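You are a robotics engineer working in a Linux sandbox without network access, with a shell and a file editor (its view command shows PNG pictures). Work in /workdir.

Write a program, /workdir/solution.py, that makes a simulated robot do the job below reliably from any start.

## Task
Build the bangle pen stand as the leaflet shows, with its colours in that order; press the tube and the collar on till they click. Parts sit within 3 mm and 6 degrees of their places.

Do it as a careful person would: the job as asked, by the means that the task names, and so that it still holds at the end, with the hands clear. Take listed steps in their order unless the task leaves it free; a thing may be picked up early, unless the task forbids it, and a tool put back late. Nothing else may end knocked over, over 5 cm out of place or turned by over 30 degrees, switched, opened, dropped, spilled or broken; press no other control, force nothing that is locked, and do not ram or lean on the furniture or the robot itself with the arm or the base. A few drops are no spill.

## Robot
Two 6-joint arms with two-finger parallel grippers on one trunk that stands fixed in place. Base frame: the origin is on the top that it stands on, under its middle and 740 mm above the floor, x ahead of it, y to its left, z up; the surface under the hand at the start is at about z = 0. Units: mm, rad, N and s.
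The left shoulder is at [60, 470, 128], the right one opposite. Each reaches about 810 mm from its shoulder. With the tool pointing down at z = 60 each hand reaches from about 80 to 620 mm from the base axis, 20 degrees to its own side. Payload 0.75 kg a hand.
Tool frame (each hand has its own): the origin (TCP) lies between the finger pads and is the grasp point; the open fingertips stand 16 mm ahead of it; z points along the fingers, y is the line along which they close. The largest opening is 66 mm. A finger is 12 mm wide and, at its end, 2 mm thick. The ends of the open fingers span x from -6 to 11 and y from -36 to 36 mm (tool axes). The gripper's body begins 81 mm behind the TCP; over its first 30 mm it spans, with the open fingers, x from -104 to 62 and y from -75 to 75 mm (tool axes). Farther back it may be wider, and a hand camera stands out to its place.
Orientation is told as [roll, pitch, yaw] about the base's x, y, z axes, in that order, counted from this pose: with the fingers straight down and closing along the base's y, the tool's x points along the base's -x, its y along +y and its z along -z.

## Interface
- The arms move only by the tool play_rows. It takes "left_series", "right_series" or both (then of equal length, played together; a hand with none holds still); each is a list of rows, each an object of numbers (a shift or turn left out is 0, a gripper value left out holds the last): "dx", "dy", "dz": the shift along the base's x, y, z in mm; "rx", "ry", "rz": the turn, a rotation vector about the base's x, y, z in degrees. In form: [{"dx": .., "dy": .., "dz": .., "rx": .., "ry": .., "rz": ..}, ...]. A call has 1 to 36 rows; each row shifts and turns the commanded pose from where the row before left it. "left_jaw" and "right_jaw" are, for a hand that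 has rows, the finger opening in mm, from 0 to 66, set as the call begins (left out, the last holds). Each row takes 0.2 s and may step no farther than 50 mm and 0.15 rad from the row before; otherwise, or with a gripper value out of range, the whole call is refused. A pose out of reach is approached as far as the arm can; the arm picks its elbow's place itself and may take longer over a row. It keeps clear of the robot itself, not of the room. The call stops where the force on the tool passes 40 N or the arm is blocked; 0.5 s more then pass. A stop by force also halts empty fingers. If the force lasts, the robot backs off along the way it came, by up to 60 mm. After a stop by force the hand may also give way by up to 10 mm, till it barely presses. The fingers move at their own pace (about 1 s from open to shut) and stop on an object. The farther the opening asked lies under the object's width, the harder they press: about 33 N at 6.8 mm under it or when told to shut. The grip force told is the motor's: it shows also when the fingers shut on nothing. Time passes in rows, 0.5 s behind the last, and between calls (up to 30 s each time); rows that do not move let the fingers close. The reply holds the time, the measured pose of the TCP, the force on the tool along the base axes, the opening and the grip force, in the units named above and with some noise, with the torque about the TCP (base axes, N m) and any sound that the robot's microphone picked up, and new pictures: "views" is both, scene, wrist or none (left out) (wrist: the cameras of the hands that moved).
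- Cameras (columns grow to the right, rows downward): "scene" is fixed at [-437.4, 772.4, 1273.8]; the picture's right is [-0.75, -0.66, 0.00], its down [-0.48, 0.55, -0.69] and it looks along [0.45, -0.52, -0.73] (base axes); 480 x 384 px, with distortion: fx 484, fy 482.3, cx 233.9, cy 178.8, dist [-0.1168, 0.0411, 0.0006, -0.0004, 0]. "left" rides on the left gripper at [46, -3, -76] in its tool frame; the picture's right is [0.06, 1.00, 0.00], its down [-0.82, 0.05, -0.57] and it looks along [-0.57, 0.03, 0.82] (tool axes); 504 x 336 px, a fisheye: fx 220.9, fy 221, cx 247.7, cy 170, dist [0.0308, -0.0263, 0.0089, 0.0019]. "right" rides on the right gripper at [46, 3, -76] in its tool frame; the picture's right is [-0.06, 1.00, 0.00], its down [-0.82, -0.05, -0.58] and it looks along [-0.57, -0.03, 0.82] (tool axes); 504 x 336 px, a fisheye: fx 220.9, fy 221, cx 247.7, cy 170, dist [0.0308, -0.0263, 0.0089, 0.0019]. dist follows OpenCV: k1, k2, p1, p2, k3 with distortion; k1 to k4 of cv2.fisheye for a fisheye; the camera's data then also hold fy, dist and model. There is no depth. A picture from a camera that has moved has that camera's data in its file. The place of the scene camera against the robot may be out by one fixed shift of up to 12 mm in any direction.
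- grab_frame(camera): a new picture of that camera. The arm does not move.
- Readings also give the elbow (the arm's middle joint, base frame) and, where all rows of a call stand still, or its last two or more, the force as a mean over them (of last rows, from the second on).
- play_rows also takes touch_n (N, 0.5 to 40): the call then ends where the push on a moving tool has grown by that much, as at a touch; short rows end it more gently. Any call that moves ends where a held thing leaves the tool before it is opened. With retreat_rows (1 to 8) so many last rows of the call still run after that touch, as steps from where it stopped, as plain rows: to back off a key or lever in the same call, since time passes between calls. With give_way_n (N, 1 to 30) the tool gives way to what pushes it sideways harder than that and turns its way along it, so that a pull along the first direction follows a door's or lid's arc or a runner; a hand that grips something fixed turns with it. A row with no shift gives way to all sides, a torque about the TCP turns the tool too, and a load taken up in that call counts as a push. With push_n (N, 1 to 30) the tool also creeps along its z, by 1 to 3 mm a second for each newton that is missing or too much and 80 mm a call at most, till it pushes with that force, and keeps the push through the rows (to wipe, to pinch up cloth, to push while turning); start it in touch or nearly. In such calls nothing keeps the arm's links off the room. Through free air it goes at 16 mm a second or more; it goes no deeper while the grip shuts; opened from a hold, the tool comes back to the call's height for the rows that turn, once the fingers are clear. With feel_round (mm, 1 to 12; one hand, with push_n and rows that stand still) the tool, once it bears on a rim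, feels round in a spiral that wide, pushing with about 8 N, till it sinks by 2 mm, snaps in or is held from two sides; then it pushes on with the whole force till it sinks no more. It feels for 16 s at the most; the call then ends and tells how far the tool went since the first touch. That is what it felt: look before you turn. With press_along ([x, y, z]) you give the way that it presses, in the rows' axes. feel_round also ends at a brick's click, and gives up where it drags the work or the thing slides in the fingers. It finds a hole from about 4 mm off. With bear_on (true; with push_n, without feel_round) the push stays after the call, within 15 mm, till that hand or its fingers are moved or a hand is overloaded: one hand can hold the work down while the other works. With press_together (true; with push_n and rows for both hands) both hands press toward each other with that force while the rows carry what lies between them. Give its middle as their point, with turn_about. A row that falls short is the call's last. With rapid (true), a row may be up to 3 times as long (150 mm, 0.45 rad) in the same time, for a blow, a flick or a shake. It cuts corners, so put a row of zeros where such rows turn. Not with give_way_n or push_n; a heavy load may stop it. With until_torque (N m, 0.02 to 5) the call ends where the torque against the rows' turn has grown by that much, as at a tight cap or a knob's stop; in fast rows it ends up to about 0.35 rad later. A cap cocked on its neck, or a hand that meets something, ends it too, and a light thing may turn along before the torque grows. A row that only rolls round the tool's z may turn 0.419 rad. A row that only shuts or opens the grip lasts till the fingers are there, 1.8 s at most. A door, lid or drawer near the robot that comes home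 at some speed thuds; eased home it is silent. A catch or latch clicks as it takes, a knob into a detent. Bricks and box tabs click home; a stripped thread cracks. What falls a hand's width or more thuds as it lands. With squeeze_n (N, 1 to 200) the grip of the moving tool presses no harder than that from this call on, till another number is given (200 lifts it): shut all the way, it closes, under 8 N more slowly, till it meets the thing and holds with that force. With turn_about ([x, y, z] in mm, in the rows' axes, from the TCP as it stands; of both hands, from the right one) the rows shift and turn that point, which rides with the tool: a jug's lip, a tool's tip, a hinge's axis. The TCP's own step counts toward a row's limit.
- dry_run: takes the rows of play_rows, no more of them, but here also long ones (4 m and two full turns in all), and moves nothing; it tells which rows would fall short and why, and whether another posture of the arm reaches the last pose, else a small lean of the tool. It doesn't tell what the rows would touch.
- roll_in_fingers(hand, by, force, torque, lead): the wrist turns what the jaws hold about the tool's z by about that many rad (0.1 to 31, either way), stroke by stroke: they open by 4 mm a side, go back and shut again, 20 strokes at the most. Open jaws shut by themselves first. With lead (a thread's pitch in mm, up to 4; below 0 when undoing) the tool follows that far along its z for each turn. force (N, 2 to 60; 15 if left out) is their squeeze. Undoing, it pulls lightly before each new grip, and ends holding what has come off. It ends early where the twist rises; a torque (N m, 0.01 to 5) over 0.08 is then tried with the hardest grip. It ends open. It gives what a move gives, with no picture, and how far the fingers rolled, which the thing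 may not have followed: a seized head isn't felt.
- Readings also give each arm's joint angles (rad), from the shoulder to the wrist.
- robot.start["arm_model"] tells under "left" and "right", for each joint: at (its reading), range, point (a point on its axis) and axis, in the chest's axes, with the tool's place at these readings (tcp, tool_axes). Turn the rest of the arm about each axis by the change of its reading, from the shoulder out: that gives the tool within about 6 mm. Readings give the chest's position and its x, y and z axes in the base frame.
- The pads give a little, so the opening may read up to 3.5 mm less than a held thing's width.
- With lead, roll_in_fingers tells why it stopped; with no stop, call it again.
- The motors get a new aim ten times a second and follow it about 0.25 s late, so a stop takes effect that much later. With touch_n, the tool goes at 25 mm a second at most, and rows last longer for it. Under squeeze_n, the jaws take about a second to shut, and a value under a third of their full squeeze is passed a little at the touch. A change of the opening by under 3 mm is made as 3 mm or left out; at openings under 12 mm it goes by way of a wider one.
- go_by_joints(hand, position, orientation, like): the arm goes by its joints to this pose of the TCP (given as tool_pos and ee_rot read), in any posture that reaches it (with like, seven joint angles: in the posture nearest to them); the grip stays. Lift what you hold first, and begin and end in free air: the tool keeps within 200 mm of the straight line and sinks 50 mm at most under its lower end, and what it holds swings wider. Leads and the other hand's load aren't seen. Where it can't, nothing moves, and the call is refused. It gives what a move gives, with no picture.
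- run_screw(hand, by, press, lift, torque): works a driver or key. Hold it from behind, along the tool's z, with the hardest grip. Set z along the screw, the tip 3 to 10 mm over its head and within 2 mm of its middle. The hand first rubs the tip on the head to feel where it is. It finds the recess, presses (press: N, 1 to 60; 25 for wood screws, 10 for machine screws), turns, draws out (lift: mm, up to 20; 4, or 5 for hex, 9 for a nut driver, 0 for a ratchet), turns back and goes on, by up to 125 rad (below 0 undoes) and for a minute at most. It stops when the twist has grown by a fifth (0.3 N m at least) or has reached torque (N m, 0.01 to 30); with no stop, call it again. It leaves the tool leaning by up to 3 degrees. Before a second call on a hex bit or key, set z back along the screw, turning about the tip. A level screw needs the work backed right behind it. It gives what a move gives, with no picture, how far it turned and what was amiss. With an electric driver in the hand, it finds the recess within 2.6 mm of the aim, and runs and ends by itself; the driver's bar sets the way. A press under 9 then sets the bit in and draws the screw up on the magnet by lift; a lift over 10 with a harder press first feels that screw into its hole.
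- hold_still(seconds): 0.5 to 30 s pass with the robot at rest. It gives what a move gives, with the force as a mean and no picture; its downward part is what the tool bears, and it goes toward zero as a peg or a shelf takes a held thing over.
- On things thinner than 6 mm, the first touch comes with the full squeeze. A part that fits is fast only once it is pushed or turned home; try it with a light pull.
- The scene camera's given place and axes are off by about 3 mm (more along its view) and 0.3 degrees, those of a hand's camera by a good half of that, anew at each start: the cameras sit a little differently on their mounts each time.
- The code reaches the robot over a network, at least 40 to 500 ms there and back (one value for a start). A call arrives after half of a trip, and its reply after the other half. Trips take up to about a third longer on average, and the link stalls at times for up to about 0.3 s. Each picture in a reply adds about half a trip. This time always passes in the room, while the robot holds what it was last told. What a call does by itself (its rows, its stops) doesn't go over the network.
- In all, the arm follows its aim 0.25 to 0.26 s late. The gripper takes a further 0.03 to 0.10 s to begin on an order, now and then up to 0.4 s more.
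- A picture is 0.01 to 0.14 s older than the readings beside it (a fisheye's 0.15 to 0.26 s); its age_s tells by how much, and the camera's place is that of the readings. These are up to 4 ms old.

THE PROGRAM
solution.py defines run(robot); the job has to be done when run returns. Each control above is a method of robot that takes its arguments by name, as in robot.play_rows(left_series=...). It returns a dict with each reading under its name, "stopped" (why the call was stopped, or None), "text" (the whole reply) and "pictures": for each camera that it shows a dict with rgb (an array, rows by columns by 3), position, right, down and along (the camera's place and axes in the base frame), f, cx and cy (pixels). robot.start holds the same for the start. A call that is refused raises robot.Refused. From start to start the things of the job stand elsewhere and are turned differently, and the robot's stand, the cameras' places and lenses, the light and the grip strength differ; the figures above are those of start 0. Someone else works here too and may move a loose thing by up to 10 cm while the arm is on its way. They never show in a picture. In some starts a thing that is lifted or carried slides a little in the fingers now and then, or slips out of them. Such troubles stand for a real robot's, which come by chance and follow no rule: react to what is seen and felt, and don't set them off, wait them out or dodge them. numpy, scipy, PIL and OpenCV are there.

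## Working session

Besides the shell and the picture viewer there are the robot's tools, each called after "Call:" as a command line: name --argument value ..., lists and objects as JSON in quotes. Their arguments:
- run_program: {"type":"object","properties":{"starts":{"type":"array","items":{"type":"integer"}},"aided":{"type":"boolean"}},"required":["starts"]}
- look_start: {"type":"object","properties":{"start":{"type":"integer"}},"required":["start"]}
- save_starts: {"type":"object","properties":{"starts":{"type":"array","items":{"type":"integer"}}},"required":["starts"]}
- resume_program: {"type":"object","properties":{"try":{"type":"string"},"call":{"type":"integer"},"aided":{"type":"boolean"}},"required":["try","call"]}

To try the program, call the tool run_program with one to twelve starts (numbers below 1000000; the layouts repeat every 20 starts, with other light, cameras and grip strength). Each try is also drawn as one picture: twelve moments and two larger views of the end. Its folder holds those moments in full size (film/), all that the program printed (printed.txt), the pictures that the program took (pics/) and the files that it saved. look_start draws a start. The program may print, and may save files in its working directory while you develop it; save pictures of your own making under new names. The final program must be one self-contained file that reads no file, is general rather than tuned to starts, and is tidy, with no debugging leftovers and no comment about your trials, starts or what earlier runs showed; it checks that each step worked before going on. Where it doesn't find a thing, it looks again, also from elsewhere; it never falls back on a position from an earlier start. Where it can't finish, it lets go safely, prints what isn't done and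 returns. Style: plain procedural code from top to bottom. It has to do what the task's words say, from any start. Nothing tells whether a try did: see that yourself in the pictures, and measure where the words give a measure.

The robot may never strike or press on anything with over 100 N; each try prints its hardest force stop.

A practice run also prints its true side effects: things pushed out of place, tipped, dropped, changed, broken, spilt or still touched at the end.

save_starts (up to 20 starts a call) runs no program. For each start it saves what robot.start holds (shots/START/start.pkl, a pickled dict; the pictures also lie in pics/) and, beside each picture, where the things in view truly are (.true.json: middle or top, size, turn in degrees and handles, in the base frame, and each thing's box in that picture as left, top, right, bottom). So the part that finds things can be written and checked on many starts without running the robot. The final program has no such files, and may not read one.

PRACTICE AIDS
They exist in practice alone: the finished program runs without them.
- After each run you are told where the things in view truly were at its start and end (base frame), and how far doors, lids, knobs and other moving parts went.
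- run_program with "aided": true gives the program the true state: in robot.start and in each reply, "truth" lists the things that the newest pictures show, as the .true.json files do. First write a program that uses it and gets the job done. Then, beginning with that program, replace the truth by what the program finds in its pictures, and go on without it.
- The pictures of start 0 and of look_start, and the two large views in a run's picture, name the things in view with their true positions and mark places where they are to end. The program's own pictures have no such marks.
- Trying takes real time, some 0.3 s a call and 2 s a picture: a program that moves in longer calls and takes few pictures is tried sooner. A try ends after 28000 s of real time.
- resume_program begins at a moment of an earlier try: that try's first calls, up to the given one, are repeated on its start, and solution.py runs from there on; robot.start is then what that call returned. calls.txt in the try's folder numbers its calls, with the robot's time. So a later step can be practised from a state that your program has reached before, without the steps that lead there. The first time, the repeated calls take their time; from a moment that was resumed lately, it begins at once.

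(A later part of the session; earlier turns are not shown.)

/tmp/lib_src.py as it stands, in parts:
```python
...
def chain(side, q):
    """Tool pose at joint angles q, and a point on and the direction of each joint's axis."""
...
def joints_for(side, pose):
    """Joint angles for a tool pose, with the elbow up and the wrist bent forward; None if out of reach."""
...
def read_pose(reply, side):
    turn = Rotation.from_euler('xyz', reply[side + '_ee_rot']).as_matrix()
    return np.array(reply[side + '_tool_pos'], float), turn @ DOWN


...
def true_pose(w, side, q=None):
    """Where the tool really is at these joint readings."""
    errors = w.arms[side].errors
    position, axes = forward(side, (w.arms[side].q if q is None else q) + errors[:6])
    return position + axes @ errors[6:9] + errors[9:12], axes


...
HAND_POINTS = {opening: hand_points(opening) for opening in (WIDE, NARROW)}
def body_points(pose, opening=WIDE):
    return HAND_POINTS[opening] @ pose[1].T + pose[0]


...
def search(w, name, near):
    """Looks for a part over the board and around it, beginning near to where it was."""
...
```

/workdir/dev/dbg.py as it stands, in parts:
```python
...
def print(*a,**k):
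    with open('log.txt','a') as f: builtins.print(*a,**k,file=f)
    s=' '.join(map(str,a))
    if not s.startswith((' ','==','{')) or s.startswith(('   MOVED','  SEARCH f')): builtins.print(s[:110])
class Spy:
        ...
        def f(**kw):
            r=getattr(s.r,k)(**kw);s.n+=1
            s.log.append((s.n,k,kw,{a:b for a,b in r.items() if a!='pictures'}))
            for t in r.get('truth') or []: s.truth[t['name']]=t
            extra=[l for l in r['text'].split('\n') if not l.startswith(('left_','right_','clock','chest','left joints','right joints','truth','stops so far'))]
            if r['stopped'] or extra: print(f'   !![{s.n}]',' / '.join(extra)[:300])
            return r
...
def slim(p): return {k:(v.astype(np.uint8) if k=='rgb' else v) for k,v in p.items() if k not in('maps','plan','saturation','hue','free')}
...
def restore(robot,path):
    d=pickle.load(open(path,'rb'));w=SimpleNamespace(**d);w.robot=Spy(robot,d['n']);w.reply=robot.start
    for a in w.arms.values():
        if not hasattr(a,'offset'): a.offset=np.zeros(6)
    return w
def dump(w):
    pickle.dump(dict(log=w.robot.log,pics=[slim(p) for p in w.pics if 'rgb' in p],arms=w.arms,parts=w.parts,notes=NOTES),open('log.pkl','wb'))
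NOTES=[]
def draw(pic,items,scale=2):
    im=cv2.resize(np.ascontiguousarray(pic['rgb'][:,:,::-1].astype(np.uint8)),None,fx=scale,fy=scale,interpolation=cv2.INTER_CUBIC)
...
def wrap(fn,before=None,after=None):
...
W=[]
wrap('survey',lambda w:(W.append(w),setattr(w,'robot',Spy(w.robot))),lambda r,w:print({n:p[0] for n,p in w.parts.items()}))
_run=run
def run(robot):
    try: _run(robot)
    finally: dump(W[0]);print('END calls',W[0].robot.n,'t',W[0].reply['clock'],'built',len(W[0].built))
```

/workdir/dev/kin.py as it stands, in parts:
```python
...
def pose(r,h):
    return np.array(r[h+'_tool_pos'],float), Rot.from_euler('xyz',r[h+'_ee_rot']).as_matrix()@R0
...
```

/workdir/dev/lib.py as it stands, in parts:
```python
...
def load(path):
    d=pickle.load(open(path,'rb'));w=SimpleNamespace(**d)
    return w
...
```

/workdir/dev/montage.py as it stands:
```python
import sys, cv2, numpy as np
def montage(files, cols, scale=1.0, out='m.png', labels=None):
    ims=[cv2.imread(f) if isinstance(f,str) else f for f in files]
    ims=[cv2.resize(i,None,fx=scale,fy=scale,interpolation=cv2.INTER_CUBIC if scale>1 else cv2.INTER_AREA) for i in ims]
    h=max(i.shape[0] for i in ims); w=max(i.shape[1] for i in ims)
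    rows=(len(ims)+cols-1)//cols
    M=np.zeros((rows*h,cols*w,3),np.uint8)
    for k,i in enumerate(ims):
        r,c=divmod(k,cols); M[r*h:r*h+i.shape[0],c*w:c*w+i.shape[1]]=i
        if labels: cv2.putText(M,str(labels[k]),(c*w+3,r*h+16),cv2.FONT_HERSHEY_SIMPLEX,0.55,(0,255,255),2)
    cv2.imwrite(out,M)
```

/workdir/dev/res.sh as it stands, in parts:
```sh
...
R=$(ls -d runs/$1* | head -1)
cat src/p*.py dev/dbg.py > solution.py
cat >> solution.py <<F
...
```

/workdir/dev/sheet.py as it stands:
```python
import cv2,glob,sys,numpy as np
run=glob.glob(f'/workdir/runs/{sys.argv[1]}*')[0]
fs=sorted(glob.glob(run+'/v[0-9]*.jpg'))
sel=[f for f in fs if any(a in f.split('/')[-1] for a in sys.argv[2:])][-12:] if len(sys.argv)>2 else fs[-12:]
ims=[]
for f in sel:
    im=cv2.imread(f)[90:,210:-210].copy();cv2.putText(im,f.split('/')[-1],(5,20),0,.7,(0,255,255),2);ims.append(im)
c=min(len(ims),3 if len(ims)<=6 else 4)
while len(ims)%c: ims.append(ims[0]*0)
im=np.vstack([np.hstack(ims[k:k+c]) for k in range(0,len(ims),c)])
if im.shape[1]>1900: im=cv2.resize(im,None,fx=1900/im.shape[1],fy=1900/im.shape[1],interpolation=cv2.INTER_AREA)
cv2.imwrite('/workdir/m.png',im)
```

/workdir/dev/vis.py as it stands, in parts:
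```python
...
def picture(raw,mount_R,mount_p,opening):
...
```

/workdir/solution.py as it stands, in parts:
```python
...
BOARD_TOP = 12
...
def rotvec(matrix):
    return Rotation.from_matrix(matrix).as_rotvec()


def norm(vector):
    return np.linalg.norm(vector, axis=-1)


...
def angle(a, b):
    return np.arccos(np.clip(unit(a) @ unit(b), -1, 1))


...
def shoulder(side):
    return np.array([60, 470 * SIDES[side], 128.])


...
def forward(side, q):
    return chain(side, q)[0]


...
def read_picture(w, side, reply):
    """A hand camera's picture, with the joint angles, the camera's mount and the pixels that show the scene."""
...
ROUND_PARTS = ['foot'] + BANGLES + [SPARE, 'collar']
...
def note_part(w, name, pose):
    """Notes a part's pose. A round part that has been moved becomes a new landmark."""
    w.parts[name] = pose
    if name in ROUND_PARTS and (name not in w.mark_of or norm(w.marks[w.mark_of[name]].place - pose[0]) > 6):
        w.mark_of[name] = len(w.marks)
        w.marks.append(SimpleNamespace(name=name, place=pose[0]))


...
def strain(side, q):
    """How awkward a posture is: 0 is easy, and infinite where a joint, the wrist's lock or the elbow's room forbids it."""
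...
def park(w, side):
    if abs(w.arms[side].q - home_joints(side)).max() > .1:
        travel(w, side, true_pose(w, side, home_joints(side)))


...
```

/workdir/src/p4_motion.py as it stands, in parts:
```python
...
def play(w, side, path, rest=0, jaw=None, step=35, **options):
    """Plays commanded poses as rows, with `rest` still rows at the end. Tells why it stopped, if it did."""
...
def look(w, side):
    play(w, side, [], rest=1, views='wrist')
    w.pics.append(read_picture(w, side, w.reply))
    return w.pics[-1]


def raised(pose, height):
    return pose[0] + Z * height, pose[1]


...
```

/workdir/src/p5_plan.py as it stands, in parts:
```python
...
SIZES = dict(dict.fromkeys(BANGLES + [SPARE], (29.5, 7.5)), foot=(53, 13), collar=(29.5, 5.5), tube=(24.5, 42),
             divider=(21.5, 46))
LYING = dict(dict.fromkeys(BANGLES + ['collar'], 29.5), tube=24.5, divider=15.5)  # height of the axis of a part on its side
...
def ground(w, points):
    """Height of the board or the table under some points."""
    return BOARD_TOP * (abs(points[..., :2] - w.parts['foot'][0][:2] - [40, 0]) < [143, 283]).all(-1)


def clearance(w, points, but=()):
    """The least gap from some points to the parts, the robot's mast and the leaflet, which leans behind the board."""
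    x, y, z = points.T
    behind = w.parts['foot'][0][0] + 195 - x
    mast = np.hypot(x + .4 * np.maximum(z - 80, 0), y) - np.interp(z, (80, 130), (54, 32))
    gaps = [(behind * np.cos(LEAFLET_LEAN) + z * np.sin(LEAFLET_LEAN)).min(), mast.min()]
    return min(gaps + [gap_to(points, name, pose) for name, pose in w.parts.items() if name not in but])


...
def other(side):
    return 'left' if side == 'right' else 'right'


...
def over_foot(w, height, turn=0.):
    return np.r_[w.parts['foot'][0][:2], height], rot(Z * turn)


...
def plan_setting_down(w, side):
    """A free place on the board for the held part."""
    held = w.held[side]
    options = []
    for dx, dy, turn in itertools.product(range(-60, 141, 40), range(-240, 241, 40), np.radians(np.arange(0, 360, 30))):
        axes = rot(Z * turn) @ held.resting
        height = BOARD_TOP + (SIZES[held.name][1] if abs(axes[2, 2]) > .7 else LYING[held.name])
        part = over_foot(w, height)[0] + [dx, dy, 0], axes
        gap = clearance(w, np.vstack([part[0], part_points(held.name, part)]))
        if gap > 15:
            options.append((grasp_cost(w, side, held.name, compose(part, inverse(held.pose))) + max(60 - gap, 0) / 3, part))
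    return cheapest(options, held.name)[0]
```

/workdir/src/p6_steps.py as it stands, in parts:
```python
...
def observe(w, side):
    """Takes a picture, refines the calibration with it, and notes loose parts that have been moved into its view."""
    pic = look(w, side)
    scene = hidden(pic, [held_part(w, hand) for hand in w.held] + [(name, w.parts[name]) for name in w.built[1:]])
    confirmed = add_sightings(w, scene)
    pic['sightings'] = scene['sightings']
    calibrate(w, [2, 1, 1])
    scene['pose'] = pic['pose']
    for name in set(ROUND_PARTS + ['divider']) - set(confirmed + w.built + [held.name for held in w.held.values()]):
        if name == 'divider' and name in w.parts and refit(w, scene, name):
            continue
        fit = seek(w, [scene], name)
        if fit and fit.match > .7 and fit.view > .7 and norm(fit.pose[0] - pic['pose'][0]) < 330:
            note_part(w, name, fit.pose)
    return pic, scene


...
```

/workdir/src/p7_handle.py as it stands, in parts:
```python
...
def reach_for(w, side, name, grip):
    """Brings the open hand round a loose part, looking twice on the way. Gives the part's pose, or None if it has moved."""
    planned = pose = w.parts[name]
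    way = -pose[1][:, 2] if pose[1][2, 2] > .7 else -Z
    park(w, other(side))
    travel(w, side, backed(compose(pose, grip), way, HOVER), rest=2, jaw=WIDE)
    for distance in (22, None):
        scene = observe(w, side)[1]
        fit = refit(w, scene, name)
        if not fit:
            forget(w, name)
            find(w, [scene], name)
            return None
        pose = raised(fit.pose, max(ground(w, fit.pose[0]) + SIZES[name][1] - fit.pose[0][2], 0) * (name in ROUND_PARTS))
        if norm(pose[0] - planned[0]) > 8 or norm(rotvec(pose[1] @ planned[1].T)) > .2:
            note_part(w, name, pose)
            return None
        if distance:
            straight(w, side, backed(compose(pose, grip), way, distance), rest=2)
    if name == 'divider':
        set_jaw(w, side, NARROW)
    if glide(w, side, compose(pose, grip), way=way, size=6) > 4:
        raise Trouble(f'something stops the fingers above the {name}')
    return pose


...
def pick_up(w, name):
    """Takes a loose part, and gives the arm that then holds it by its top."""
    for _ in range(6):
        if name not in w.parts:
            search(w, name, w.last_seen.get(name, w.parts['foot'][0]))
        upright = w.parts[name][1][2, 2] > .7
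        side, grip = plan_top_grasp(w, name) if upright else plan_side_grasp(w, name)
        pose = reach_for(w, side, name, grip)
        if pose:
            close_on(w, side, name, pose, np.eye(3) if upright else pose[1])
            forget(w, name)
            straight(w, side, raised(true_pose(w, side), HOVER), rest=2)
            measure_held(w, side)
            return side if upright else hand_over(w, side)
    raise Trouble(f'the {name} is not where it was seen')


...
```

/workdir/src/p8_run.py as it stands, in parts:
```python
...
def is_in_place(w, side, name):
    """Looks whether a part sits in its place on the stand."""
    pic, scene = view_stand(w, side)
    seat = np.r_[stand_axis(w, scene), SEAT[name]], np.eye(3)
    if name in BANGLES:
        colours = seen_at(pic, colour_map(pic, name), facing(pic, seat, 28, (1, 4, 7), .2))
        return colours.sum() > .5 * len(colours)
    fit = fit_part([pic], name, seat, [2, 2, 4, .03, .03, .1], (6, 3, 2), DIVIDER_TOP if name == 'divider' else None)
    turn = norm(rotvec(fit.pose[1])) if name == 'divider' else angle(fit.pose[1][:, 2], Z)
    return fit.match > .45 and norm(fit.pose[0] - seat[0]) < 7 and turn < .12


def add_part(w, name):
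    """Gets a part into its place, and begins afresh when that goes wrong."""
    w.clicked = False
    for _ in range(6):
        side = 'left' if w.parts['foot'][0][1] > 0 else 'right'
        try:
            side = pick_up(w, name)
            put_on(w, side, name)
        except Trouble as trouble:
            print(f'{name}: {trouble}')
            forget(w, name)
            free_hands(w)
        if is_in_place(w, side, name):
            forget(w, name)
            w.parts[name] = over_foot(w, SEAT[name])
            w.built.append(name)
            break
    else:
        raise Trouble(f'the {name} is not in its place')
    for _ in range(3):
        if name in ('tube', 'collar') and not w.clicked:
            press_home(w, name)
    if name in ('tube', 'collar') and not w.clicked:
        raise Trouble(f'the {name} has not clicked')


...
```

```bash
cd /workdir && python3 - <<'E'
def sub(p,a,b):
    s=open(p).read();assert s.count(a)==1,(p,a,s.count(a));open(p,'w').write(s.replace(a,b))
sub('src/p8_run.py',"colours.sum() > .5 * len(colours)","colours.sum() > .35 * len(colours)")
sub('src/p8_run.py',"        if is_in_place(w, side, name):\n","        if is_in_place(w, side, name) or (name not in w.parts and is_in_place(w, other(side), name)):\n")
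sub('src/p4_motion.py',"""    play(w, side, [], rest=1, views='wrist')
    w.pics.append(read_picture(w, side, w.reply))
""","""    \"\"\"Takes a picture. Of the earlier ones, only what the calibration needs is kept.\"\"\"
    play(w, side, [], rest=1, views='wrist')
    w.pics = [{key: pic[key] for key in ('side', 'q', 'mount', 'sightings')} for pic in w.pics]
    w.pics.append(read_picture(w, side, w.reply))
""")
sub('src/p6_steps.py',"""        if fit and fit.match > .7 and fit.view > .7 and norm(fit.pose[0] - pic['pose'][0]) < 330:
            note_part(w, name, fit.pose)
""","""        if fit and fit.match > .7 and fit.view > .7 and angle(pic['pose'][0] - fit.pose[0], Z) < 1:
            if norm(fit.pose[0] - w.parts.get(name, fit.pose)[0]) < 150:
                note_part(w, name, fit.pose)
""")
sub('src/p7_handle.py',"""        pose = raised(fit.pose, max(ground(w, fit.pose[0]) + SIZES[name][1] - fit.pose[0][2], 0) * (name in ROUND_PARTS))
""","""        pose = grounded(w, name, fit.pose)
""")
sub('src/p7_handle.py',"""        upright = w.parts[name][1][2, 2] > .7
""","""        w.parts[name] = grounded(w, name, w.parts[name])
        upright = w.parts[name][1][2, 2] > .7
""")
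sub('src/p5_plan.py','''def clearance(''','''def grounded(w, name, pose):
    """A part's pose, raised if it would lie within the board or the table."""
    lowest = ground(w, pose[0]) + (SIZES[name][1] if abs(pose[1][2, 2]) > .7 else LYING[name])
    return raised(pose, max(lowest - pose[0][2], 0))


def clearance(''')
sub('src/p5_plan.py',"""        height = BOARD_TOP + (SIZES[held.name][1] if abs(axes[2, 2]) > .7 else LYING[held.name])
        part = over_foot(w, height)[0] + [dx, dy, 0], axes
""","""        part = grounded(w, held.name, (over_foot(w, 0)[0] + [dx, dy, 0], axes))
""")
# dev
sub('dev/dbg.py',"pics=[slim(p) for p in w.pics if 'rgb' in p]","pics=PICS")
sub('dev/dbg.py',"NOTES=[]\n","NOTES=[];PICS=[]\n")
sub('dev/dbg.py',"W=[]\n","wrap('observe',None,lambda r,w,s:PICS.append(dict(slim(r[0]),n=w.robot.n)))\nW=[]\n")
sub('dev/dbg.py',"lambda r,w:print({n:p[0] for n,p in w.parts.items()}))","lambda r,w:(PICS.extend(map(slim,w.pics)),print({n:p[0] for n,p in w.parts.items()})))")
sub('dev/dbg.py',"'built',len(W[0].built))","'built',len(W[0].built),'MB',__import__('resource').getrusage(0).ru_maxrss//1024,'cpu',int(time.process_time()))")
E
cat src/p*.py dev/dbg.py > solution.py && python3 -c "import solution"
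```

```text
(no output)
```

Call:
run_program --starts '[134,135,137,139]' --aided true

```text
start 134: the program ran to its end; ended at 755 s after 317 calls; force stops 0; side effects: none; picture: runs/024_start134/film.png
truly, at the start (base frame, mm): red silk bangle middle [303.0, 210.0, 20.0], turned -90.0 degrees; yellow silk bangle middle [170.0, 47.0, 8.0], turned -177.0 degrees; green silk bangle middle [334.0, -191.0, 20.0], turned 155.0 degrees; blue silk bangle middle [206.0, 177.0, 20.0], turned 112.0 degrees; pink silk bangle middle [225.0, -246.0, 20.0], turned 116.0 degrees; card divider middle [446.0, -139.0, 58.0], turned 24.0 degrees; card tube middle [416.0, -15.0, 37.0], turned 152.0 degrees; pearl collar middle [423.0, -230.0, 18.0], turned -90.0 degrees; round foot middle [303.0, -10.0, 25.0], turned -90.0 degrees; purple silk bangle middle [413.0, 190.0, 20.0], turned -90.0 degrees; cream work board middle [343.0, -10.0, 10.0], turned -90.0 degrees; pen stand leaflet middle [608.0, 6.0, 133.0], turned -87.0 degrees
truly, at the end (base frame, mm): red silk bangle middle [305.0, -11.0, 36.0], turned -97.0 degrees; yellow silk bangle middle [304.0, -11.0, 51.0], turned -144.0 degrees; green silk bangle middle [305.0, -11.0, 66.0], turned 156.0 degrees; blue silk bangle middle [304.0, -11.0, 81.0], turned 180.0 degrees; pink silk bangle middle [304.0, -12.0, 96.0], turned 123.0 degrees; card divider middle [304.0, -12.0, 84.0], turned 91.0 degrees; card tube middle [304.0, -11.0, 70.0], turned -52.0 degrees; pearl collar middle [304.0, -11.0, 110.0], turned -61.0 degrees; purple silk bangle middle [413.0, 190.0, 20.0], turned -90.0 degrees; thin bangle middle [258.0, 670.0, 18.0], turned -90.0 degrees; thin bangle middle [356.0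, 670.0, 18.0], turned -90.0 degrees; bangle rest middle [258.0, 670.0, 8.0], turned -90.0 degrees; thin bangle middle [160.0, 670.0, 18.0], turned -90.0 degrees; round foot middle [304.0, -11.0, 25.0], turned -88.0 degrees; cream work board middle [343.0, -10.0, 10.0], turned -90.0 degrees
END calls 317 t 754.6 built 9 MB 300 cpu 58

start 135: the program ran to its end; ended at 759 s after 302 calls; force stops 0; side effects: none; picture: runs/024_start135/film.png
truly, at the start (base frame, mm): red silk bangle middle [370.0, -47.0, 20.0], turned -109.0 degrees; yellow silk bangle middle [176.0, -180.0, 20.0], turned 149.0 degrees; green silk bangle middle [330.0, -168.0, 20.0], turned 49.0 degrees; blue silk bangle middle [144.0, 29.0, 17.0], turned 164.0 degrees; pink silk bangle middle [154.0, -333.0, 15.0], turned 14.0 degrees; card divider middle [431.0, -177.0, 58.0], turned 90.0 degrees; card tube middle [300.0, 64.0, 37.0], turned 151.0 degrees; pearl collar middle [383.0, -281.0, 18.0], turned -90.0 degrees; round foot middle [253.0, -60.0, 25.0], turned -90.0 degrees; cream work board middle [293.0, -60.0, 10.0], turned -90.0 degrees; purple silk bangle middle [363.0, 140.0, 20.0], turned -90.0 degrees; pen stand leaflet middle [579.0, -54.0, 133.0], turned -88.0 degrees
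truly, at the end (base frame, mm): red silk bangle middle [254.0, -60.0, 36.0], turned -99.0 degrees; yellow silk bangle middle [254.0, -59.0, 51.0], turned 149.0 degrees; green silk bangle middle [253.0, -60.0, 66.0], turned 79.0 degrees; blue silk bangle middle [252.0, -60.0, 81.0], turned 175.0 degrees; pink silk bangle middle [154.0, -333.0, 15.0], turned 14.0 degrees; card divider middle [431.0, -177.0, 58.0], turned 90.0 degrees; card tube middle [253.0, -60.0, 70.0], turned 57.0 degrees; pearl collar middle [383.0, -281.0, 18.0], turned -90.0 degrees; purple silk bangle middle [363.0, 140.0, 20.0], turned -90.0 degrees; thin bangle middle [306.0, 620.0, 18.0], turned -90.0 degrees; thin bangle middle [208.0, 620.0, 18.0], turned -90.0 degrees; bangle rest middle [208.0, 620.0, 8.0], turned -90.0 degrees; round foot middle [253.0, -60.0, 25.0], turned -90.0 degrees; cream work board middle [293.0, -60.0, 10.0], turned -90.0 degrees; tight pompom middle [338.0, 725.0, 17.0], turned -90.0 degrees; pen stand leaflet middle [579.0, -54.0, 133.0], turned -88.0 degrees
pink: something stops the fingers above the pink
NOT IN PLACE pink 219
NOT IN PLACE pink 222
  SEARCH found 224 [ 152.8 -336.2   11.3] ax[-12.2 -11.1  54.9] ([154.0, -333.0, 15.0], 16, 14.0, [-2.0, 33.0]
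pink: something stops the fingers above the pink
NOT IN PLACE pink 235
NOT IN PLACE pink 238
  SEARCH found 240 [ 154.7 -340.5    8.1] ax[-11.7  -9.9  55.2] ([154.0, -333.0, 15.0], 16, 14.0, [-2.0, 33.0]
pink: something stops the fingers above the pink
NOT IN PLACE pink 251
NOT IN PLACE pink 254
  SEARCH found 256 [ 152.9 -335.3   12.1] ax[-11.7 -10.9  55. ] ([154.0, -333.0, 15.0], 16, 14.0, [-2.0, 33.0]
pink: something stops the fingers above the pink
NOT IN PLACE pink 267
NOT IN PLACE pink 270
  SEARCH found 273 [ 154.8 -342.6    6.9] ax[-11.8  -9.7  55.2] ([154.0, -333.0, 15.0], 16, 14.0, [-2.0, 33.0]
   MOVED pink [ 154.8 -342.6    6.9] [ 153.  -333.6   15.8] ([154.0, -333.0, 15.0], 16, 14.0, [-2.0, 33.0])
pink: something stops the fingers above the pink
NOT IN PLACE pink 287
pink: something stops the fingers above the pink
NOT IN PLACE pink 298
NOT IN PLACE pink 301
Stopped: the pink is not in its place. Not done: pink, divider, collar.
END calls 302 t 758.6 built 6 MB 301 cpu 59

start 137: the program ran to its end; ended at 733 s after 330 calls; force stops 0; side effects: none; picture: runs/024_start137/film.png
truly, at the start (base frame, mm): red silk bangle middle [316.0, 134.0, 20.0], turned 164.0 degrees; yellow silk bangle middle [206.0, 113.0, 20.0], turned -176.0 degrees; green silk bangle middle [342.0, -202.0, 20.0], turned -120.0 degrees; blue silk bangle middle [200.0, 222.0, 19.0], turned -116.0 degrees; pink silk bangle middle [191.0, -50.0, 16.0], turned -128.0 degrees; card divider middle [478.0, 115.0, 58.0], turned -91.0 degrees; card tube middle [434.0, 18.0, 37.0], turned 122.0 degrees; pearl collar middle [465.0, -194.0, 18.0], turned 162.0 degrees; purple silk bangle middle [413.0, 190.0, 20.0], turned -90.0 degrees; round foot middle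 [303.0, -10.0, 25.0], turned -90.0 degrees; cream work board middle [343.0, -10.0, 10.0], turned -90.0 degrees; pen stand leaflet middle [618.0, 6.0, 133.0], turned -91.0 degrees
truly, at the end (base frame, mm): red silk bangle middle [303.0, -9.0, 36.0], turned 154.0 degrees; yellow silk bangle middle [302.0, -8.0, 51.0], turned -167.0 degrees; green silk bangle middle [302.0, -8.0, 66.0], turned -99.0 degrees; blue silk bangle middle [303.0, -8.0, 81.0], turned -82.0 degrees; pink silk bangle middle [303.0, -8.0, 96.0], turned -158.0 degrees; card divider middle [303.0, -8.0, 84.0], turned -176.0 degrees; card tube middle [303.0, -8.0, 70.0], turned 173.0 degrees; pearl collar middle [303.0, -8.0, 110.0], turned 72.0 degrees; purple silk bangle middle [413.0, 190.0, 20.0], turned -90.0 degrees; thin bangle middle [258.0, 670.0, 18.0], turned -90.0 degrees; thin bangle middle [356.0, 670.0, 18.0], turned -90.0 degrees; bangle rest middle [258.0, 670.0, 8.0], turned -90.0 degrees; thin bangle middle [160.0, 670.0, 18.0], turned -90.0 degrees; round foot middle [303.0, -8.0, 25.0], turned -90.0 degrees; cream work board middle [343.0, -10.0, 10.0], turned -90.0 degrees
NOT IN PLACE divider 277
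END calls 330 t 732.6 built 9 MB 301 cpu 66

start 139: the program ran to its end; ended at 663 s after 336 calls; force stops 0; side effects: none; picture: runs/024_start139/film.png
truly, at the start (base frame, mm): red silk bangle middle [347.0, 152.0, 20.0], turned 136.0 degrees; yellow silk bangle middle [184.0, -5.0, 15.0], turned -8.0 degrees; green silk bangle middle [330.0, -140.0, 20.0], turned -166.0 degrees; blue silk bangle middle [217.0, 264.0, 20.0], turned -61.0 degrees; pink silk bangle middle [253.0, -223.0, 20.0], turned -4.0 degrees; card divider middle [436.0, 156.0, 58.0], turned -116.0 degrees; card tube middle [467.0, 46.0, 37.0], turned 153.0 degrees; pearl collar middle [441.0, -142.0, 18.0], turned -23.0 degrees; round foot middle [303.0, 40.0, 25.0], turned -90.0 degrees; cream work board middle [343.0, 40.0, 10.0], turned -90.0 degrees; purple silk bangle middle [413.0, 240.0, 20.0], turned -90.0 degrees; pen stand leaflet middle [630.0, 102.0, 133.0], turned -89.0 degrees
truly, at the end (base frame, mm): red silk bangle middle [304.0, 42.0, 36.0], turned 116.0 degrees; yellow silk bangle middle [303.0, 43.0, 51.0], turned 10.0 degrees; green silk bangle middle [303.0, 43.0, 66.0], turned -146.0 degrees; blue silk bangle middle [304.0, 42.0, 81.0], turned -73.0 degrees; pink silk bangle middle [303.0, 42.0, 96.0], turned 7.0 degrees; card divider middle [303.0, 42.0, 84.0], turned 176.0 degrees; card tube middle [303.0, 42.0, 70.0], turned 86.0 degrees; pearl collar middle [303.0, 42.0, 110.0], turned 11.0 degrees; purple silk bangle middle [413.0, 240.0, 20.0], turned -90.0 degrees; round foot middle [303.0, 42.0, 25.0], turned -90.0 degrees; cream work board middle [343.0, 40.0, 10.0], turned -90.0 degrees; bangle rest middle [258.0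, 720.0, 8.0], turned -90.0 degrees; thin bangle middle [160.0, 720.0, 18.0], turned -90.0 degrees; pen stand leaflet middle [630.0, 102.0, 133.0], turned -89.0 degrees
NOT IN PLACE pink 243
END calls 336 t 663.3 built 9 MB 299 cpu 60
```

```bash
cd /workdir && sed -n '/checkpoint pink/,$p' runs/024_start135/log.txt | cut -c1-220 | head -18; python3 - <<'E'
import sys;sys.path.insert(0,'dev')
from lib import *
w=load('runs/024_start135/log.pkl')
for n,k,kw,r in w.log:
    if 207<=n<=217:
        s='right' if 'right_series' in kw else 'left'
        rows=kw[s+'_series'];d=np.array([[x.get(a,0) for a in('dx','dy','dz')] for x in rows]).sum(0)
        P=read_pose(r,s);q=joints_for(s,P)
        print(n,s,len(rows),d,'true',true_pose(w,s,q)[0],'q',q,'F',r[s+'_wrist_force'],r['stopped'])
print(w.arms['right'].errors)
E
python3 dev/sheet.py 024_start135 v20 v21; grep -h "inplace.*False" runs/024_start13[79]/log.txt | cut -c1-200
```

```text
== checkpoint pink call 207 t 472.6
  reach right pink lean 28
   !![209] right hand out of reach, approached as far as the arm can: row 20 (row 20: the arm would meet the robot's body; short by 4.0 mm and 0.052 rad)
  [210] refit pink ('[ 152.3 -334.6   15.8] ax[-11.6  -9.8  55.3]', array([-0.1, -0.3,  0.3]), 0.71, 0.99) ([154.0, -333.0, 15.0], 16, 14.0, [-2.0, 33.0])
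   !![211] right hand out of reach, approached as far as the arm can: row 1 (row 1: the arm would meet the robot's body; short by 7.0 mm and 0.017 rad)
  [212] refit pink ('[ 152.1 -334.8   15.9] ax[-11.8  -9.8  55.2]', array([-0.2, -0.4,  0.4]), 0.68, 0.99) ([154.0, -333.0, 15.0], 16, 14.0, [-2.0, 33.0])
   [214] glide 51.1 [-6.8 -5.6 50.6]
   XX reach_for something stops the fingers above the pink
pink: something stops the fingers above the pink
   axis [0.1 0.1]
  [219] inplace pink False 0.00 ([154.0, -333.0, 15.0], 16, 14.0, [-2.0, 33.0]) ([253.0, -60.0, 25.0], 0, -90.0, [12.0, 38.0])
NOT IN PLACE pink 219
   axis [-0.4  0.2]
  [222] inplace pink False 0.00 ([154.0, -333.0, 15.0], 16, 14.0, [-2.0, 33.0]) ([253.0, -60.0, 25.0], 0, -90.0, [12.0, 38.0])
NOT IN PLACE pink 222
  SEARCH pink [ 152.3 -334.4   15.5]
  SEARCH found 224 [ 152.8 -336.2   11.3] ax[-12.2 -11.1  54.9] ([154.0, -333.0, 15.0], 16, 14.0, [-2.0, 33.0])
  reach right pink lean 21
207 right 1 [0 0 0] true [ 220.57 -123.72  160.37] q [ 1.12  0.02  1.77  0.06  1.23 -0.01] F [3.8, 7.2, 0.9] None
208 right 36 [  12.87 -221.79  -11.57] true [ 230.24 -352.64  156.38] q [ 0.42 -0.46  2.27  0.23  1.37 -1.21] F [4.8, 1.3, 2.9] None
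209 right 22 [-81.26   8.65 -76.13] true [ 149.08 -345.2    82.91] q [ 0.41 -0.61  2.67  0.49  1.15 -2.56] F [5.6, 2.0, 4.8] None
210 right 1 [0 0 0] true [ 148.98 -345.2    82.81] q [ 0.41 -0.61  2.67  0.49  1.15 -2.56] F [5.3, 1.4, 3.7] None
211 right 5 [  6.56   2.92 -28.18] true [ 148.89 -344.89   82.51] q [ 0.42 -0.61  2.67  0.49  1.15 -2.56] F [2.7, -0.6, 7.0] None
212 right 1 [0 0 0] true [ 148.69 -344.89   82.31] q [ 0.42 -0.61  2.67  0.49  1.15 -2.56] F [2.5, -0.5, 4.0] None
213 right 4 [-3.59 -1.93 -8.36] true [ 148.69 -344.89   82.31] q [ 0.42 -0.61  2.67  0.49  1.15 -2.56] F [1.8, 1.6, 4.2] None
214 right 4 [-3.51 -1.98 -7.37] true [ 148.69 -344.89   82.22] q [ 0.42 -0.61  2.67  0.49  1.15 -2.56] F [2.6, -0.2, 4.0] None
215 right 2 [0 0 0] true [ 148.6  -344.79   82.21] q [ 0.42 -0.61  2.67  0.49  1.15 -2.56] F [1.9, 0.3, 4.2] None
216 right 8 [  8.69   4.92 103.42] true [ 157.86 -340.94  178.93] q [ 0.41 -0.7   2.39  0.46  1.5  -2.43] F [0.0, 0.1, -3.3] None
217 right 36 [151.65 -27.35  64.44] true [ 311.39 -365.23  247.68] q [ 0.42 -0.29  1.81 -0.    1.62  0.01] F [-4.7, -2.3, -4.0] None
[ 0.01  0.01 -0.01 -0.07  0.01  0.01 -0.48  0.48 -1.62 -0.36  1.36  0.15  0.    0.    0.  ]
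  [277] inplace divider False [-0.9  1.6 83.4] [-0.1  0.6  8.1] m0.77 v0.96 ([303.0, -8.0, 84.0], 0, -176.0, [38.0, 130.0]) ([303.0, -8.0, 25.0], 0, -90.0, [12.0, 38.0])
  [243] inplace pink False 0.30 ([303.0, 43.0, 96.0], 0, 6.0, [88.0, 103.0]) ([303.0, 42.0, 25.0], 0, -90.0, [12.0, 38.0])
```

View /workdir/m.png

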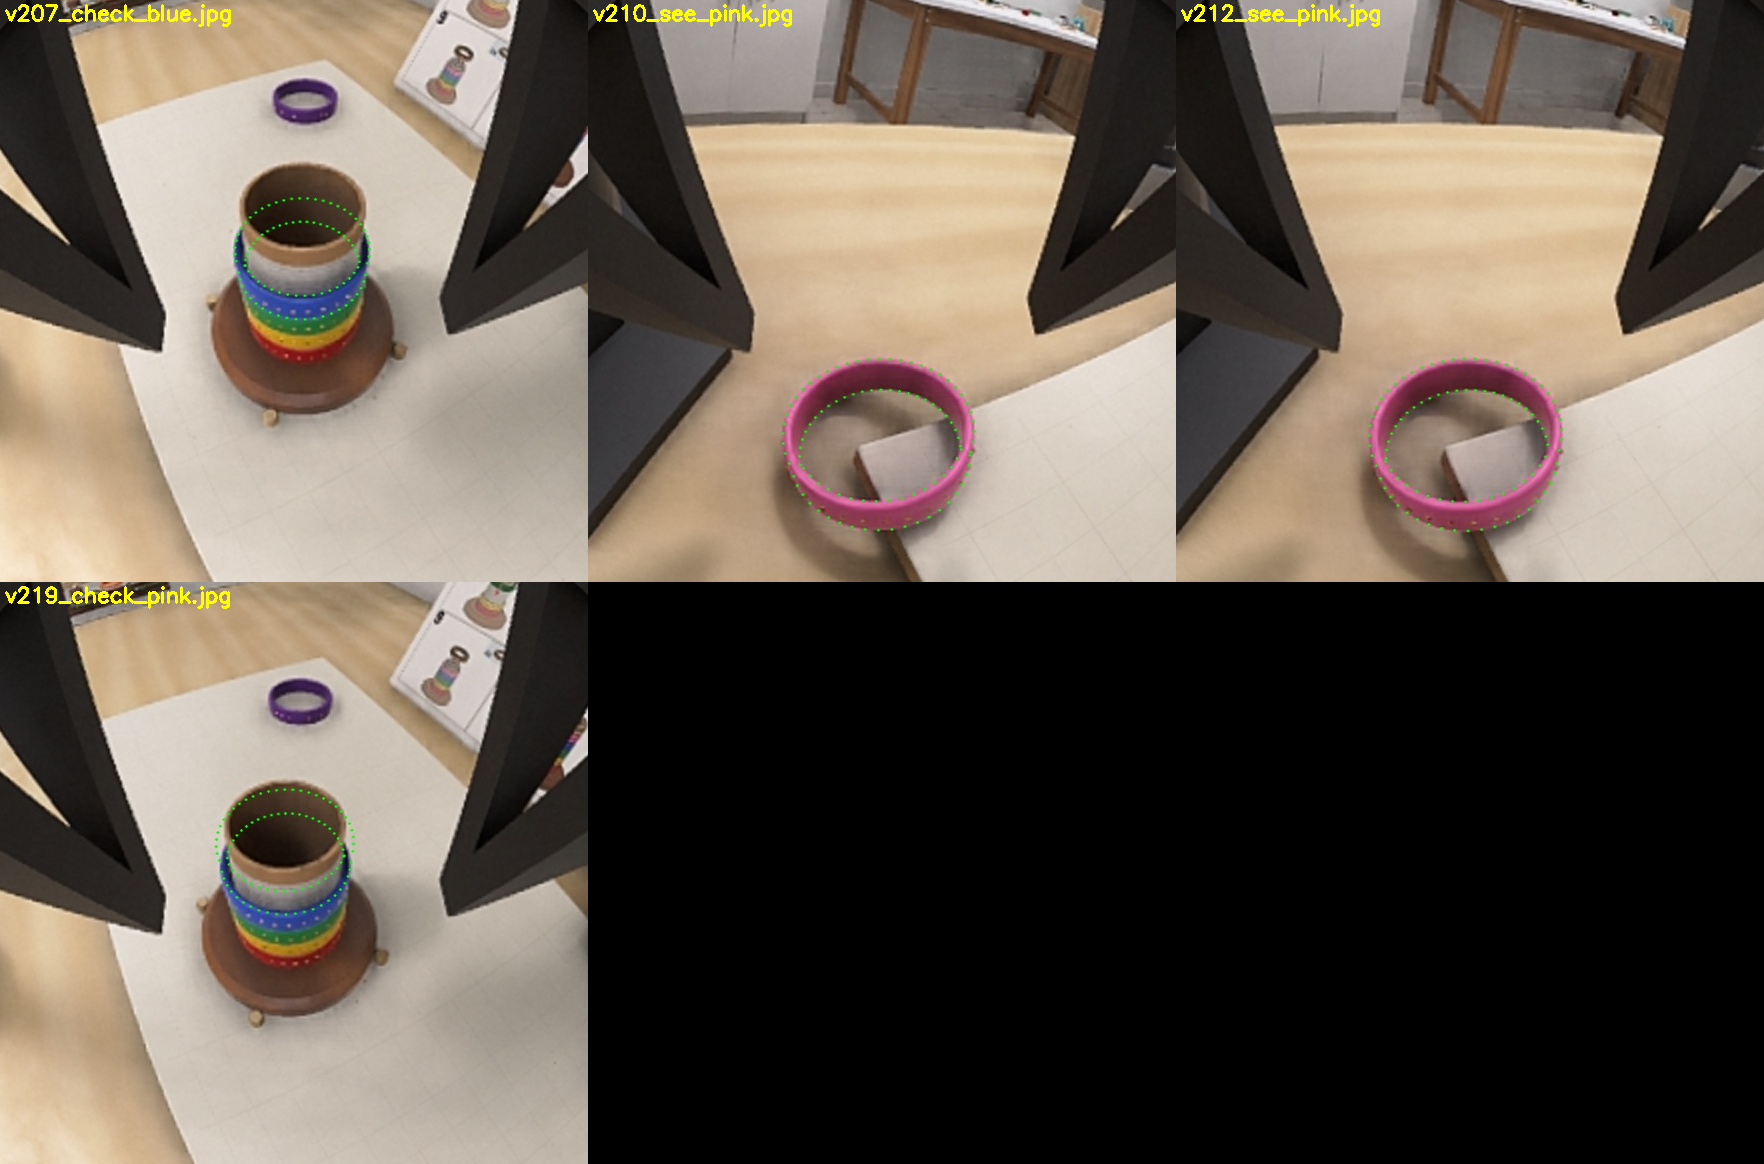

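```bash
cd /workdir && grep -l dry_run dev/*.py runs/*/solution.py | head; cat src/p*.py dev/dbg.py > solution.py; cat >> solution.py <<'E'
def run(robot):
    w=restore(robot,'/workdir/runs/024_start135/ck_pink.pkl');side='right';park(w,side)
    out=[];t0=time.time();shown=0
    rng=np.random.default_rng(1)
    while len(out)<700:
        q=np.array([rng.uniform(-.3,1.5),rng.uniform(-.7,.6),rng.uniform(2,3),rng.uniform(-.7,.7),rng.uniform(.2,2),rng.uniform(-3,3)])
        P=forward(side,q)
        if not(15<P[0][2]<120) or P[1][2,2]>-.75 or norm((P[0]-shoulder(side))[:2])>260 or strain(side,q)==np.inf: continue
        last=w.arms[side].command;rows=[]
        for x in np.linspace(w.arms[side].q,q,5)[1:]:
            p=forward(side,x);rows.append(dict(zip(('dx', 'dy', 'dz', 'rx', 'ry', 'rz'),np.r_[p[0]-last[0],np.degrees(rotvec(p[1]@last[1].T))].tolist())));last=p
        r=robot.dry_run(right_series=rows)
        out.append((q,r['text']))
        if len(out)<4: builtins.print({k:v for k,v in r.items()})
    pickle.dump(out,open('dry.pkl','wb'));builtins.print(time.time()-t0)
E
```

```text
(no output)
```

Call:
resume_program --try "024_start135" --call 207 --aided true

```text
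start 135: the program ran to its end; ended at 755 s after 701 calls; force stops 0; side effects: none; picture: runs/025_start135/film.png
truly, at the start (base frame, mm): red silk bangle middle [370.0, -47.0, 20.0], turned -109.0 degrees; yellow silk bangle middle [176.0, -180.0, 20.0], turned 149.0 degrees; green silk bangle middle [330.0, -168.0, 20.0], turned 49.0 degrees; blue silk bangle middle [144.0, 29.0, 17.0], turned 164.0 degrees; pink silk bangle middle [154.0, -333.0, 15.0], turned 14.0 degrees; card divider middle [431.0, -177.0, 58.0], turned 90.0 degrees; card tube middle [300.0, 64.0, 37.0], turned 151.0 degrees; pearl collar middle [383.0, -281.0, 18.0], turned -90.0 degrees; round foot middle [253.0, -60.0, 25.0], turned -90.0 degrees; cream work board middle [293.0, -60.0, 10.0], turned -90.0 degrees; purple silk bangle middle [363.0, 140.0, 20.0], turned -90.0 degrees; pen stand leaflet middle [579.0, -54.0, 133.0], turned -88.0 degrees
truly, at the end (base frame, mm): red silk bangle middle [254.0, -60.0, 36.0], turned -99.0 degrees; yellow silk bangle middle [254.0, -59.0, 51.0], turned 149.0 degrees; green silk bangle middle [253.0, -60.0, 66.0], turned 79.0 degrees; blue silk bangle middle [252.0, -60.0, 81.0], turned 175.0 degrees; pink silk bangle middle [154.0, -333.0, 15.0], turned 14.0 degrees; card divider middle [431.0, -177.0, 58.0], turned 90.0 degrees; card tube middle [253.0, -60.0, 70.0], turned 57.0 degrees; pearl collar middle [383.0, -281.0, 18.0], turned -90.0 degrees; purple silk bangle middle [363.0, 140.0, 20.0], turned -90.0 degrees; thin bangle middle [306.0, 620.0, 18.0], turned -90.0 degrees; thin bangle middle [208.0, 620.0, 18.0], turned -90.0 degrees; bangle rest middle [208.0, 620.0, 8.0], turned -90.0 degrees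; round foot middle [253.0, -60.0, 25.0], turned -90.0 degrees; cream work board middle [293.0, -60.0, 10.0], turned -90.0 degrees; tight pompom middle [338.0, 725.0, 17.0], turned -90.0 degrees; hanging ring middle [258.0, 725.0, 4.0], turned -90.0 degrees
posture reaches the last pose from here)", 'right hand would fall short': "row 4 (row 4: the arm would meet the robot's body; short by 44.0 mm and 0.209 rad; no clear posture reaches the last pose from here)", 'truth': [{'name': 'red silk bangle', 'centre': [254.0, -60.0, 36.0], 'size': [59.0, 59.0, 15.0], 'yaw': -99.0, 'tilt': 0, 'foot_top_z': [28.0, 43.0]}, {'name': 'yellow silk bangle', 'centre': [254.0, -59.0, 51.0], 'size': [59.0, 59.0, 15.0], 'yaw': 149.0, 'tilt': 0, 'foot_top_z': [43.0, 58.0]}, {'name': 'green silk bangle', 'centre': [253.0, -60.0, 66.0], 'size': [59.0, 59.0, 15.0], 'yaw': 79.0, 'tilt': 0, 'foot_top_z': [58.0, 73.0]}, {'name': 'blue silk bangle', 'centre': [252.0, -60.0, 81.0], 'size': [59.0, 59.0, 15.0], 'yaw': 175.0, 'tilt': 0, 'foot_top_z': [73.0, 88.0]}, {'name': 'pink silk bangle', 'centre': [154.0, -333.0, 15.0], 'size': [59.0, 59.0, 15.0], 'yaw': 14.0, 'tilt': 16, 'foot_top_z': [-2.0, 33.0]}, {'name': 'card divider', 'centre': [431.0, -177.0, 58.0], 'size': [43.0, 43.0, 92.0], 'yaw': 90.0, 'tilt': 0, 'foot_top_z': [12.0, 104.0]}, {'name': 'card tube', 'centre': [253.0, -60.0, 70.0], 'size': [49.0, 49.0, 84.0], 'yaw': 57.0, 'tilt': 0, 'foot_top_z': [28.0, 112.0]}, {'name': 'pearl collar', 'centre': [383.0, -281.0, 18.0], 'size': [59.0, 59.0, 11.0], 'yaw': -90.0, 'tilt': 0, 'foot_top_z': [12.0, 23.0]}, {'name': 'purple silk bangle', 'centre': [363.0, 140.0, 20.0], 'size': [59.0, 59.0, 15.0], 'yaw': -90.0, 'tilt': 0, 'foot_top_z': [12.0, 27.0]}, {'name': 'thin bangle', 'centre': [306.0, 620.0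, 18.0], 'size': [67.0, 67.0, 3.0], 'yaw': -90.0, 'tilt': 0, 'foot_top_z': [16.0, 19.0]}, {'name': 'thin bangle', 'centre': [208.0, 620.0, 18.0], 'size': [67.0, 67.0, 3.0], 'yaw': -90.0, 'tilt': 0, 'foot_top_z': [16.0, 19.0]}, {'name': 'bangle rest', 'centre': [208.0, 620.0, 8.0], 'size': [50.0, 280.0, 16.0], 'yaw': -90.0, 'tilt': 0, 'foot_top_z': [0.0, 16.0]}, {'name': 'round foot', 'centre': [253.0, -60.0, 25.0], 'size': [100.0, 100.0, 26.0], 'yaw': -90.0, 'tilt': 0, 'foot_top_z': [12.0, 38.0]}, {'name': 'cream work board', 'centre': [293.0, -60.0, 10.0], 'size': [560.0, 280.0, 20.0], 'yaw': -90.0, 'tilt': 0, 'foot_top_z': [0.0, 20.0]}, {'name': 'tight pompom', 'centre': [338.0, 725.0, 17.0], 'size': [40.0, 38.0, 34.0], 'yaw': -90.0, 'tilt': 0, 'foot_top_z': [0.0, 34.0]}, {'name': 'hanging ring', 'centre': [258.0, 725.0, 4.0], 'size': [48.0, 47.0, 7.0], 'yaw': -90.0, 'tilt': 0, 'foot_top_z': [0.0, 7.0]}], 'pictures': {}}
168.3303771018982
```

```bash
cd /workdir/dev && cut -c1-420 ../runs/025_start135/printed.txt | head -3; cat > s18.py <<'E'
from lib import *
import re,collections
D=pickle.load(open('../runs/025_start135/dry.pkl','rb'))
C=collections.Counter(re.sub(r'[\d.]+','#',t.split('truth')[0])[:170] for q,t in D)
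for k,v in C.most_common(8): print(v,repr(k))
Q=np.array([q for q,t in D]);bad=np.array(['short' in t.split('truth')[0] and 'body' in t for q,t in D])
print(bad.mean())
H=HAND_POINTS[66]
def feats(q):
    P=forward('right',q);pts=body_points(P)-shoulder('right')
    r=np.hypot(pts[:,0],pts[:,1]);return r.min(),P[0],pts[r.argmin()]
F=[feats(q) for q in Q]
r=np.array([f[0] for f in F])
for lo in range(0,200,10):
    k=(r>=lo)&(r<lo+10)
    if k.any(): print(lo,k.sum(),bad[k].sum())
E
python3 s18.py
```

```text
{'stopped': None, 'text': "right hand would fall short: row 3, 4 (row 3: the arm would meet the robot's body; short by 5.0 mm and 0.052 rad; no clear posture reaches the last pose from here)", 'right hand would fall short': "row 3, 4 (row 3: the arm would meet the robot's body; short by 5.0 mm and 0.052 rad; no clear posture reaches the last pose from here)", 'truth': [{'name': 'red silk bangle', 'centre': [254.0, -6
{'stopped': None, 'text': "right hand would fall short: row 4 (row 4: the arm would meet the robot's body; short by 23.0 mm and 0.122 rad; no clear posture reaches the last pose from here; it does with the tool turned by [-0.07, -0.506, -0.07] rad about the base axes)", 'right hand would fall short': "row 4 (row 4: the arm would meet the robot's body; short by 23.0 mm and 0.122 rad; no clear posture reaches the last 
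{'stopped': None, 'text': "right hand would fall short: row 4 (row 4: the arm would meet the robot's body; short by 44.0 mm and 0.209 rad; no clear posture reaches the last pose from here)", 'right hand would fall short': "row 4 (row 4: the arm would meet the robot's body; short by 44.0 mm and 0.209 rad; no clear posture reaches the last pose from here)", 'truth': [{'name': 'red silk bangle', 'centre': [254.0, -60.0,
441 'every row is in reach'
103 "right hand would fall short: row # (row #: the arm would meet the robot's body; short by # mm and # rad; no clear posture reaches the last pose from here)"
80 "right hand would fall short: row # (row #: the arm would meet the robot's body; short by # mm and # rad; no clear posture reaches the last pose from here; it does with th"
76 "right hand would fall short: row #, # (row #: the arm would meet the robot's body; short by # mm and # rad; no clear posture reaches the last pose from here)"
0.37
0 33 33
10 16 16
20 15 15
30 21 21
40 25 23
50 36 33
60 48 35
70 42 30
80 47 25
90 42 13
100 45 12
110 59 3
120 46 0
130 40 0
140 36 0
150 45 0
160 20 0
170 28 0
180 22 0
190 20 0
```

```bash
cd /workdir/dev && cat >> s18.py <<'E'
from scipy.optimize import differential_evolution
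PTS=np.array([body_points(forward('right',q))-[60,-470,0] for q in Q])
def seg(P,a,b):
    d=b-a;t=np.clip((P-a)@d/(d@d),0,1);return norm(P-a-t[:,None]*d).min()
UP=np.array([seg(body_points(forward('right',q)),shoulder('right'),chain('right',q)[1][2]) for q in Q])
def cyl(R,h):
    o,u=np.hypot(PTS[...,0],PTS[...,1])-R,PTS[...,2]-h
    return (np.hypot(np.maximum(o,0),np.maximum(u,0))+np.minimum(np.maximum(o,u),0)).min(1)
def box(a,b,h):
    d=np.stack([abs(PTS[...,0])-a,abs(PTS[...,1])-b,PTS[...,2]-h],-1)
    return (norm(np.maximum(d,0))+np.minimum(d.max(-1),0)).min(1)
f=lambda x:(((cyl(x[0],x[1])<x[2])|(UP<x[3])|(box(x[4],x[5],x[6])<x[2]))!=bad).sum()
r=differential_evolution(f,[(20,120),(60,220),(0,40),(0,120),(20,140),(20,140),(0,100)],seed=0,maxiter=60,tol=0);print(r.x,r.fun)
for t in range(40,130,10):
    k=(UP>=t)&(UP<t+10);print('UP',t,k.sum(),bad[k].sum())
x=r.x;ok=~((cyl(x[0],x[1])<x[2])|(UP<x[3])|(box(x[4],x[5],x[6])<x[2]))
for i in np.where(ok&bad)[0][:15]: print(Q[i],F[i][1]-[60,-470,0],F[i][2],round(UP[i]),re.search(r'short by.*?rad',D[i][1])[0])
E
python3 s18.py | tail -26
```

```text
90 42 13
100 45 12
110 59 3
120 46 0
130 40 0
140 36 0
150 45 0
160 20 0
170 28 0
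180 22 0
190 20 0
[102.52  77.72  10.31  41.7   95.72  56.82  67.49] 9.0
UP 40 25 23
UP 50 30 30
UP 60 44 38
UP 70 38 33
UP 80 47 27
UP 90 44 22
UP 100 50 12
UP 110 59 4
UP 120 48 2
[-0.21 -0.64  2.55  0.11  1.51 -1.79] [100.15   2.   114.08] [47.18 -0.39 83.64] 59 short by 10.0 mm and 0.052 rad
[-0.29 -0.32  2.47 -0.1   1.41 -2.56] [120.58 -57.31  86.18] [76.17  2.86 68.94] 84 short by 18.0 mm and 0.14 rad
[ 0.72 -0.2   2.57 -0.53  1.18  2.69] [172.29  25.91  53.51] [86.51 37.58  7.46] 94 short by 4.0 mm and 0.035 rad
[ 1.35 -0.12  2.41 -0.01  1.57  1.43] [ 26.56 115.04  85.47] [ 15.47  78.96 -30.96] 86 short by 7.0 mm and 0.035 rad
[ 0.29 -0.52  2.7  -0.54  1.   -0.02] [171.23 -39.96  64.53] [90.3  -9.69 37.42] 97 short by 3.0 mm and 0.0 rad
```

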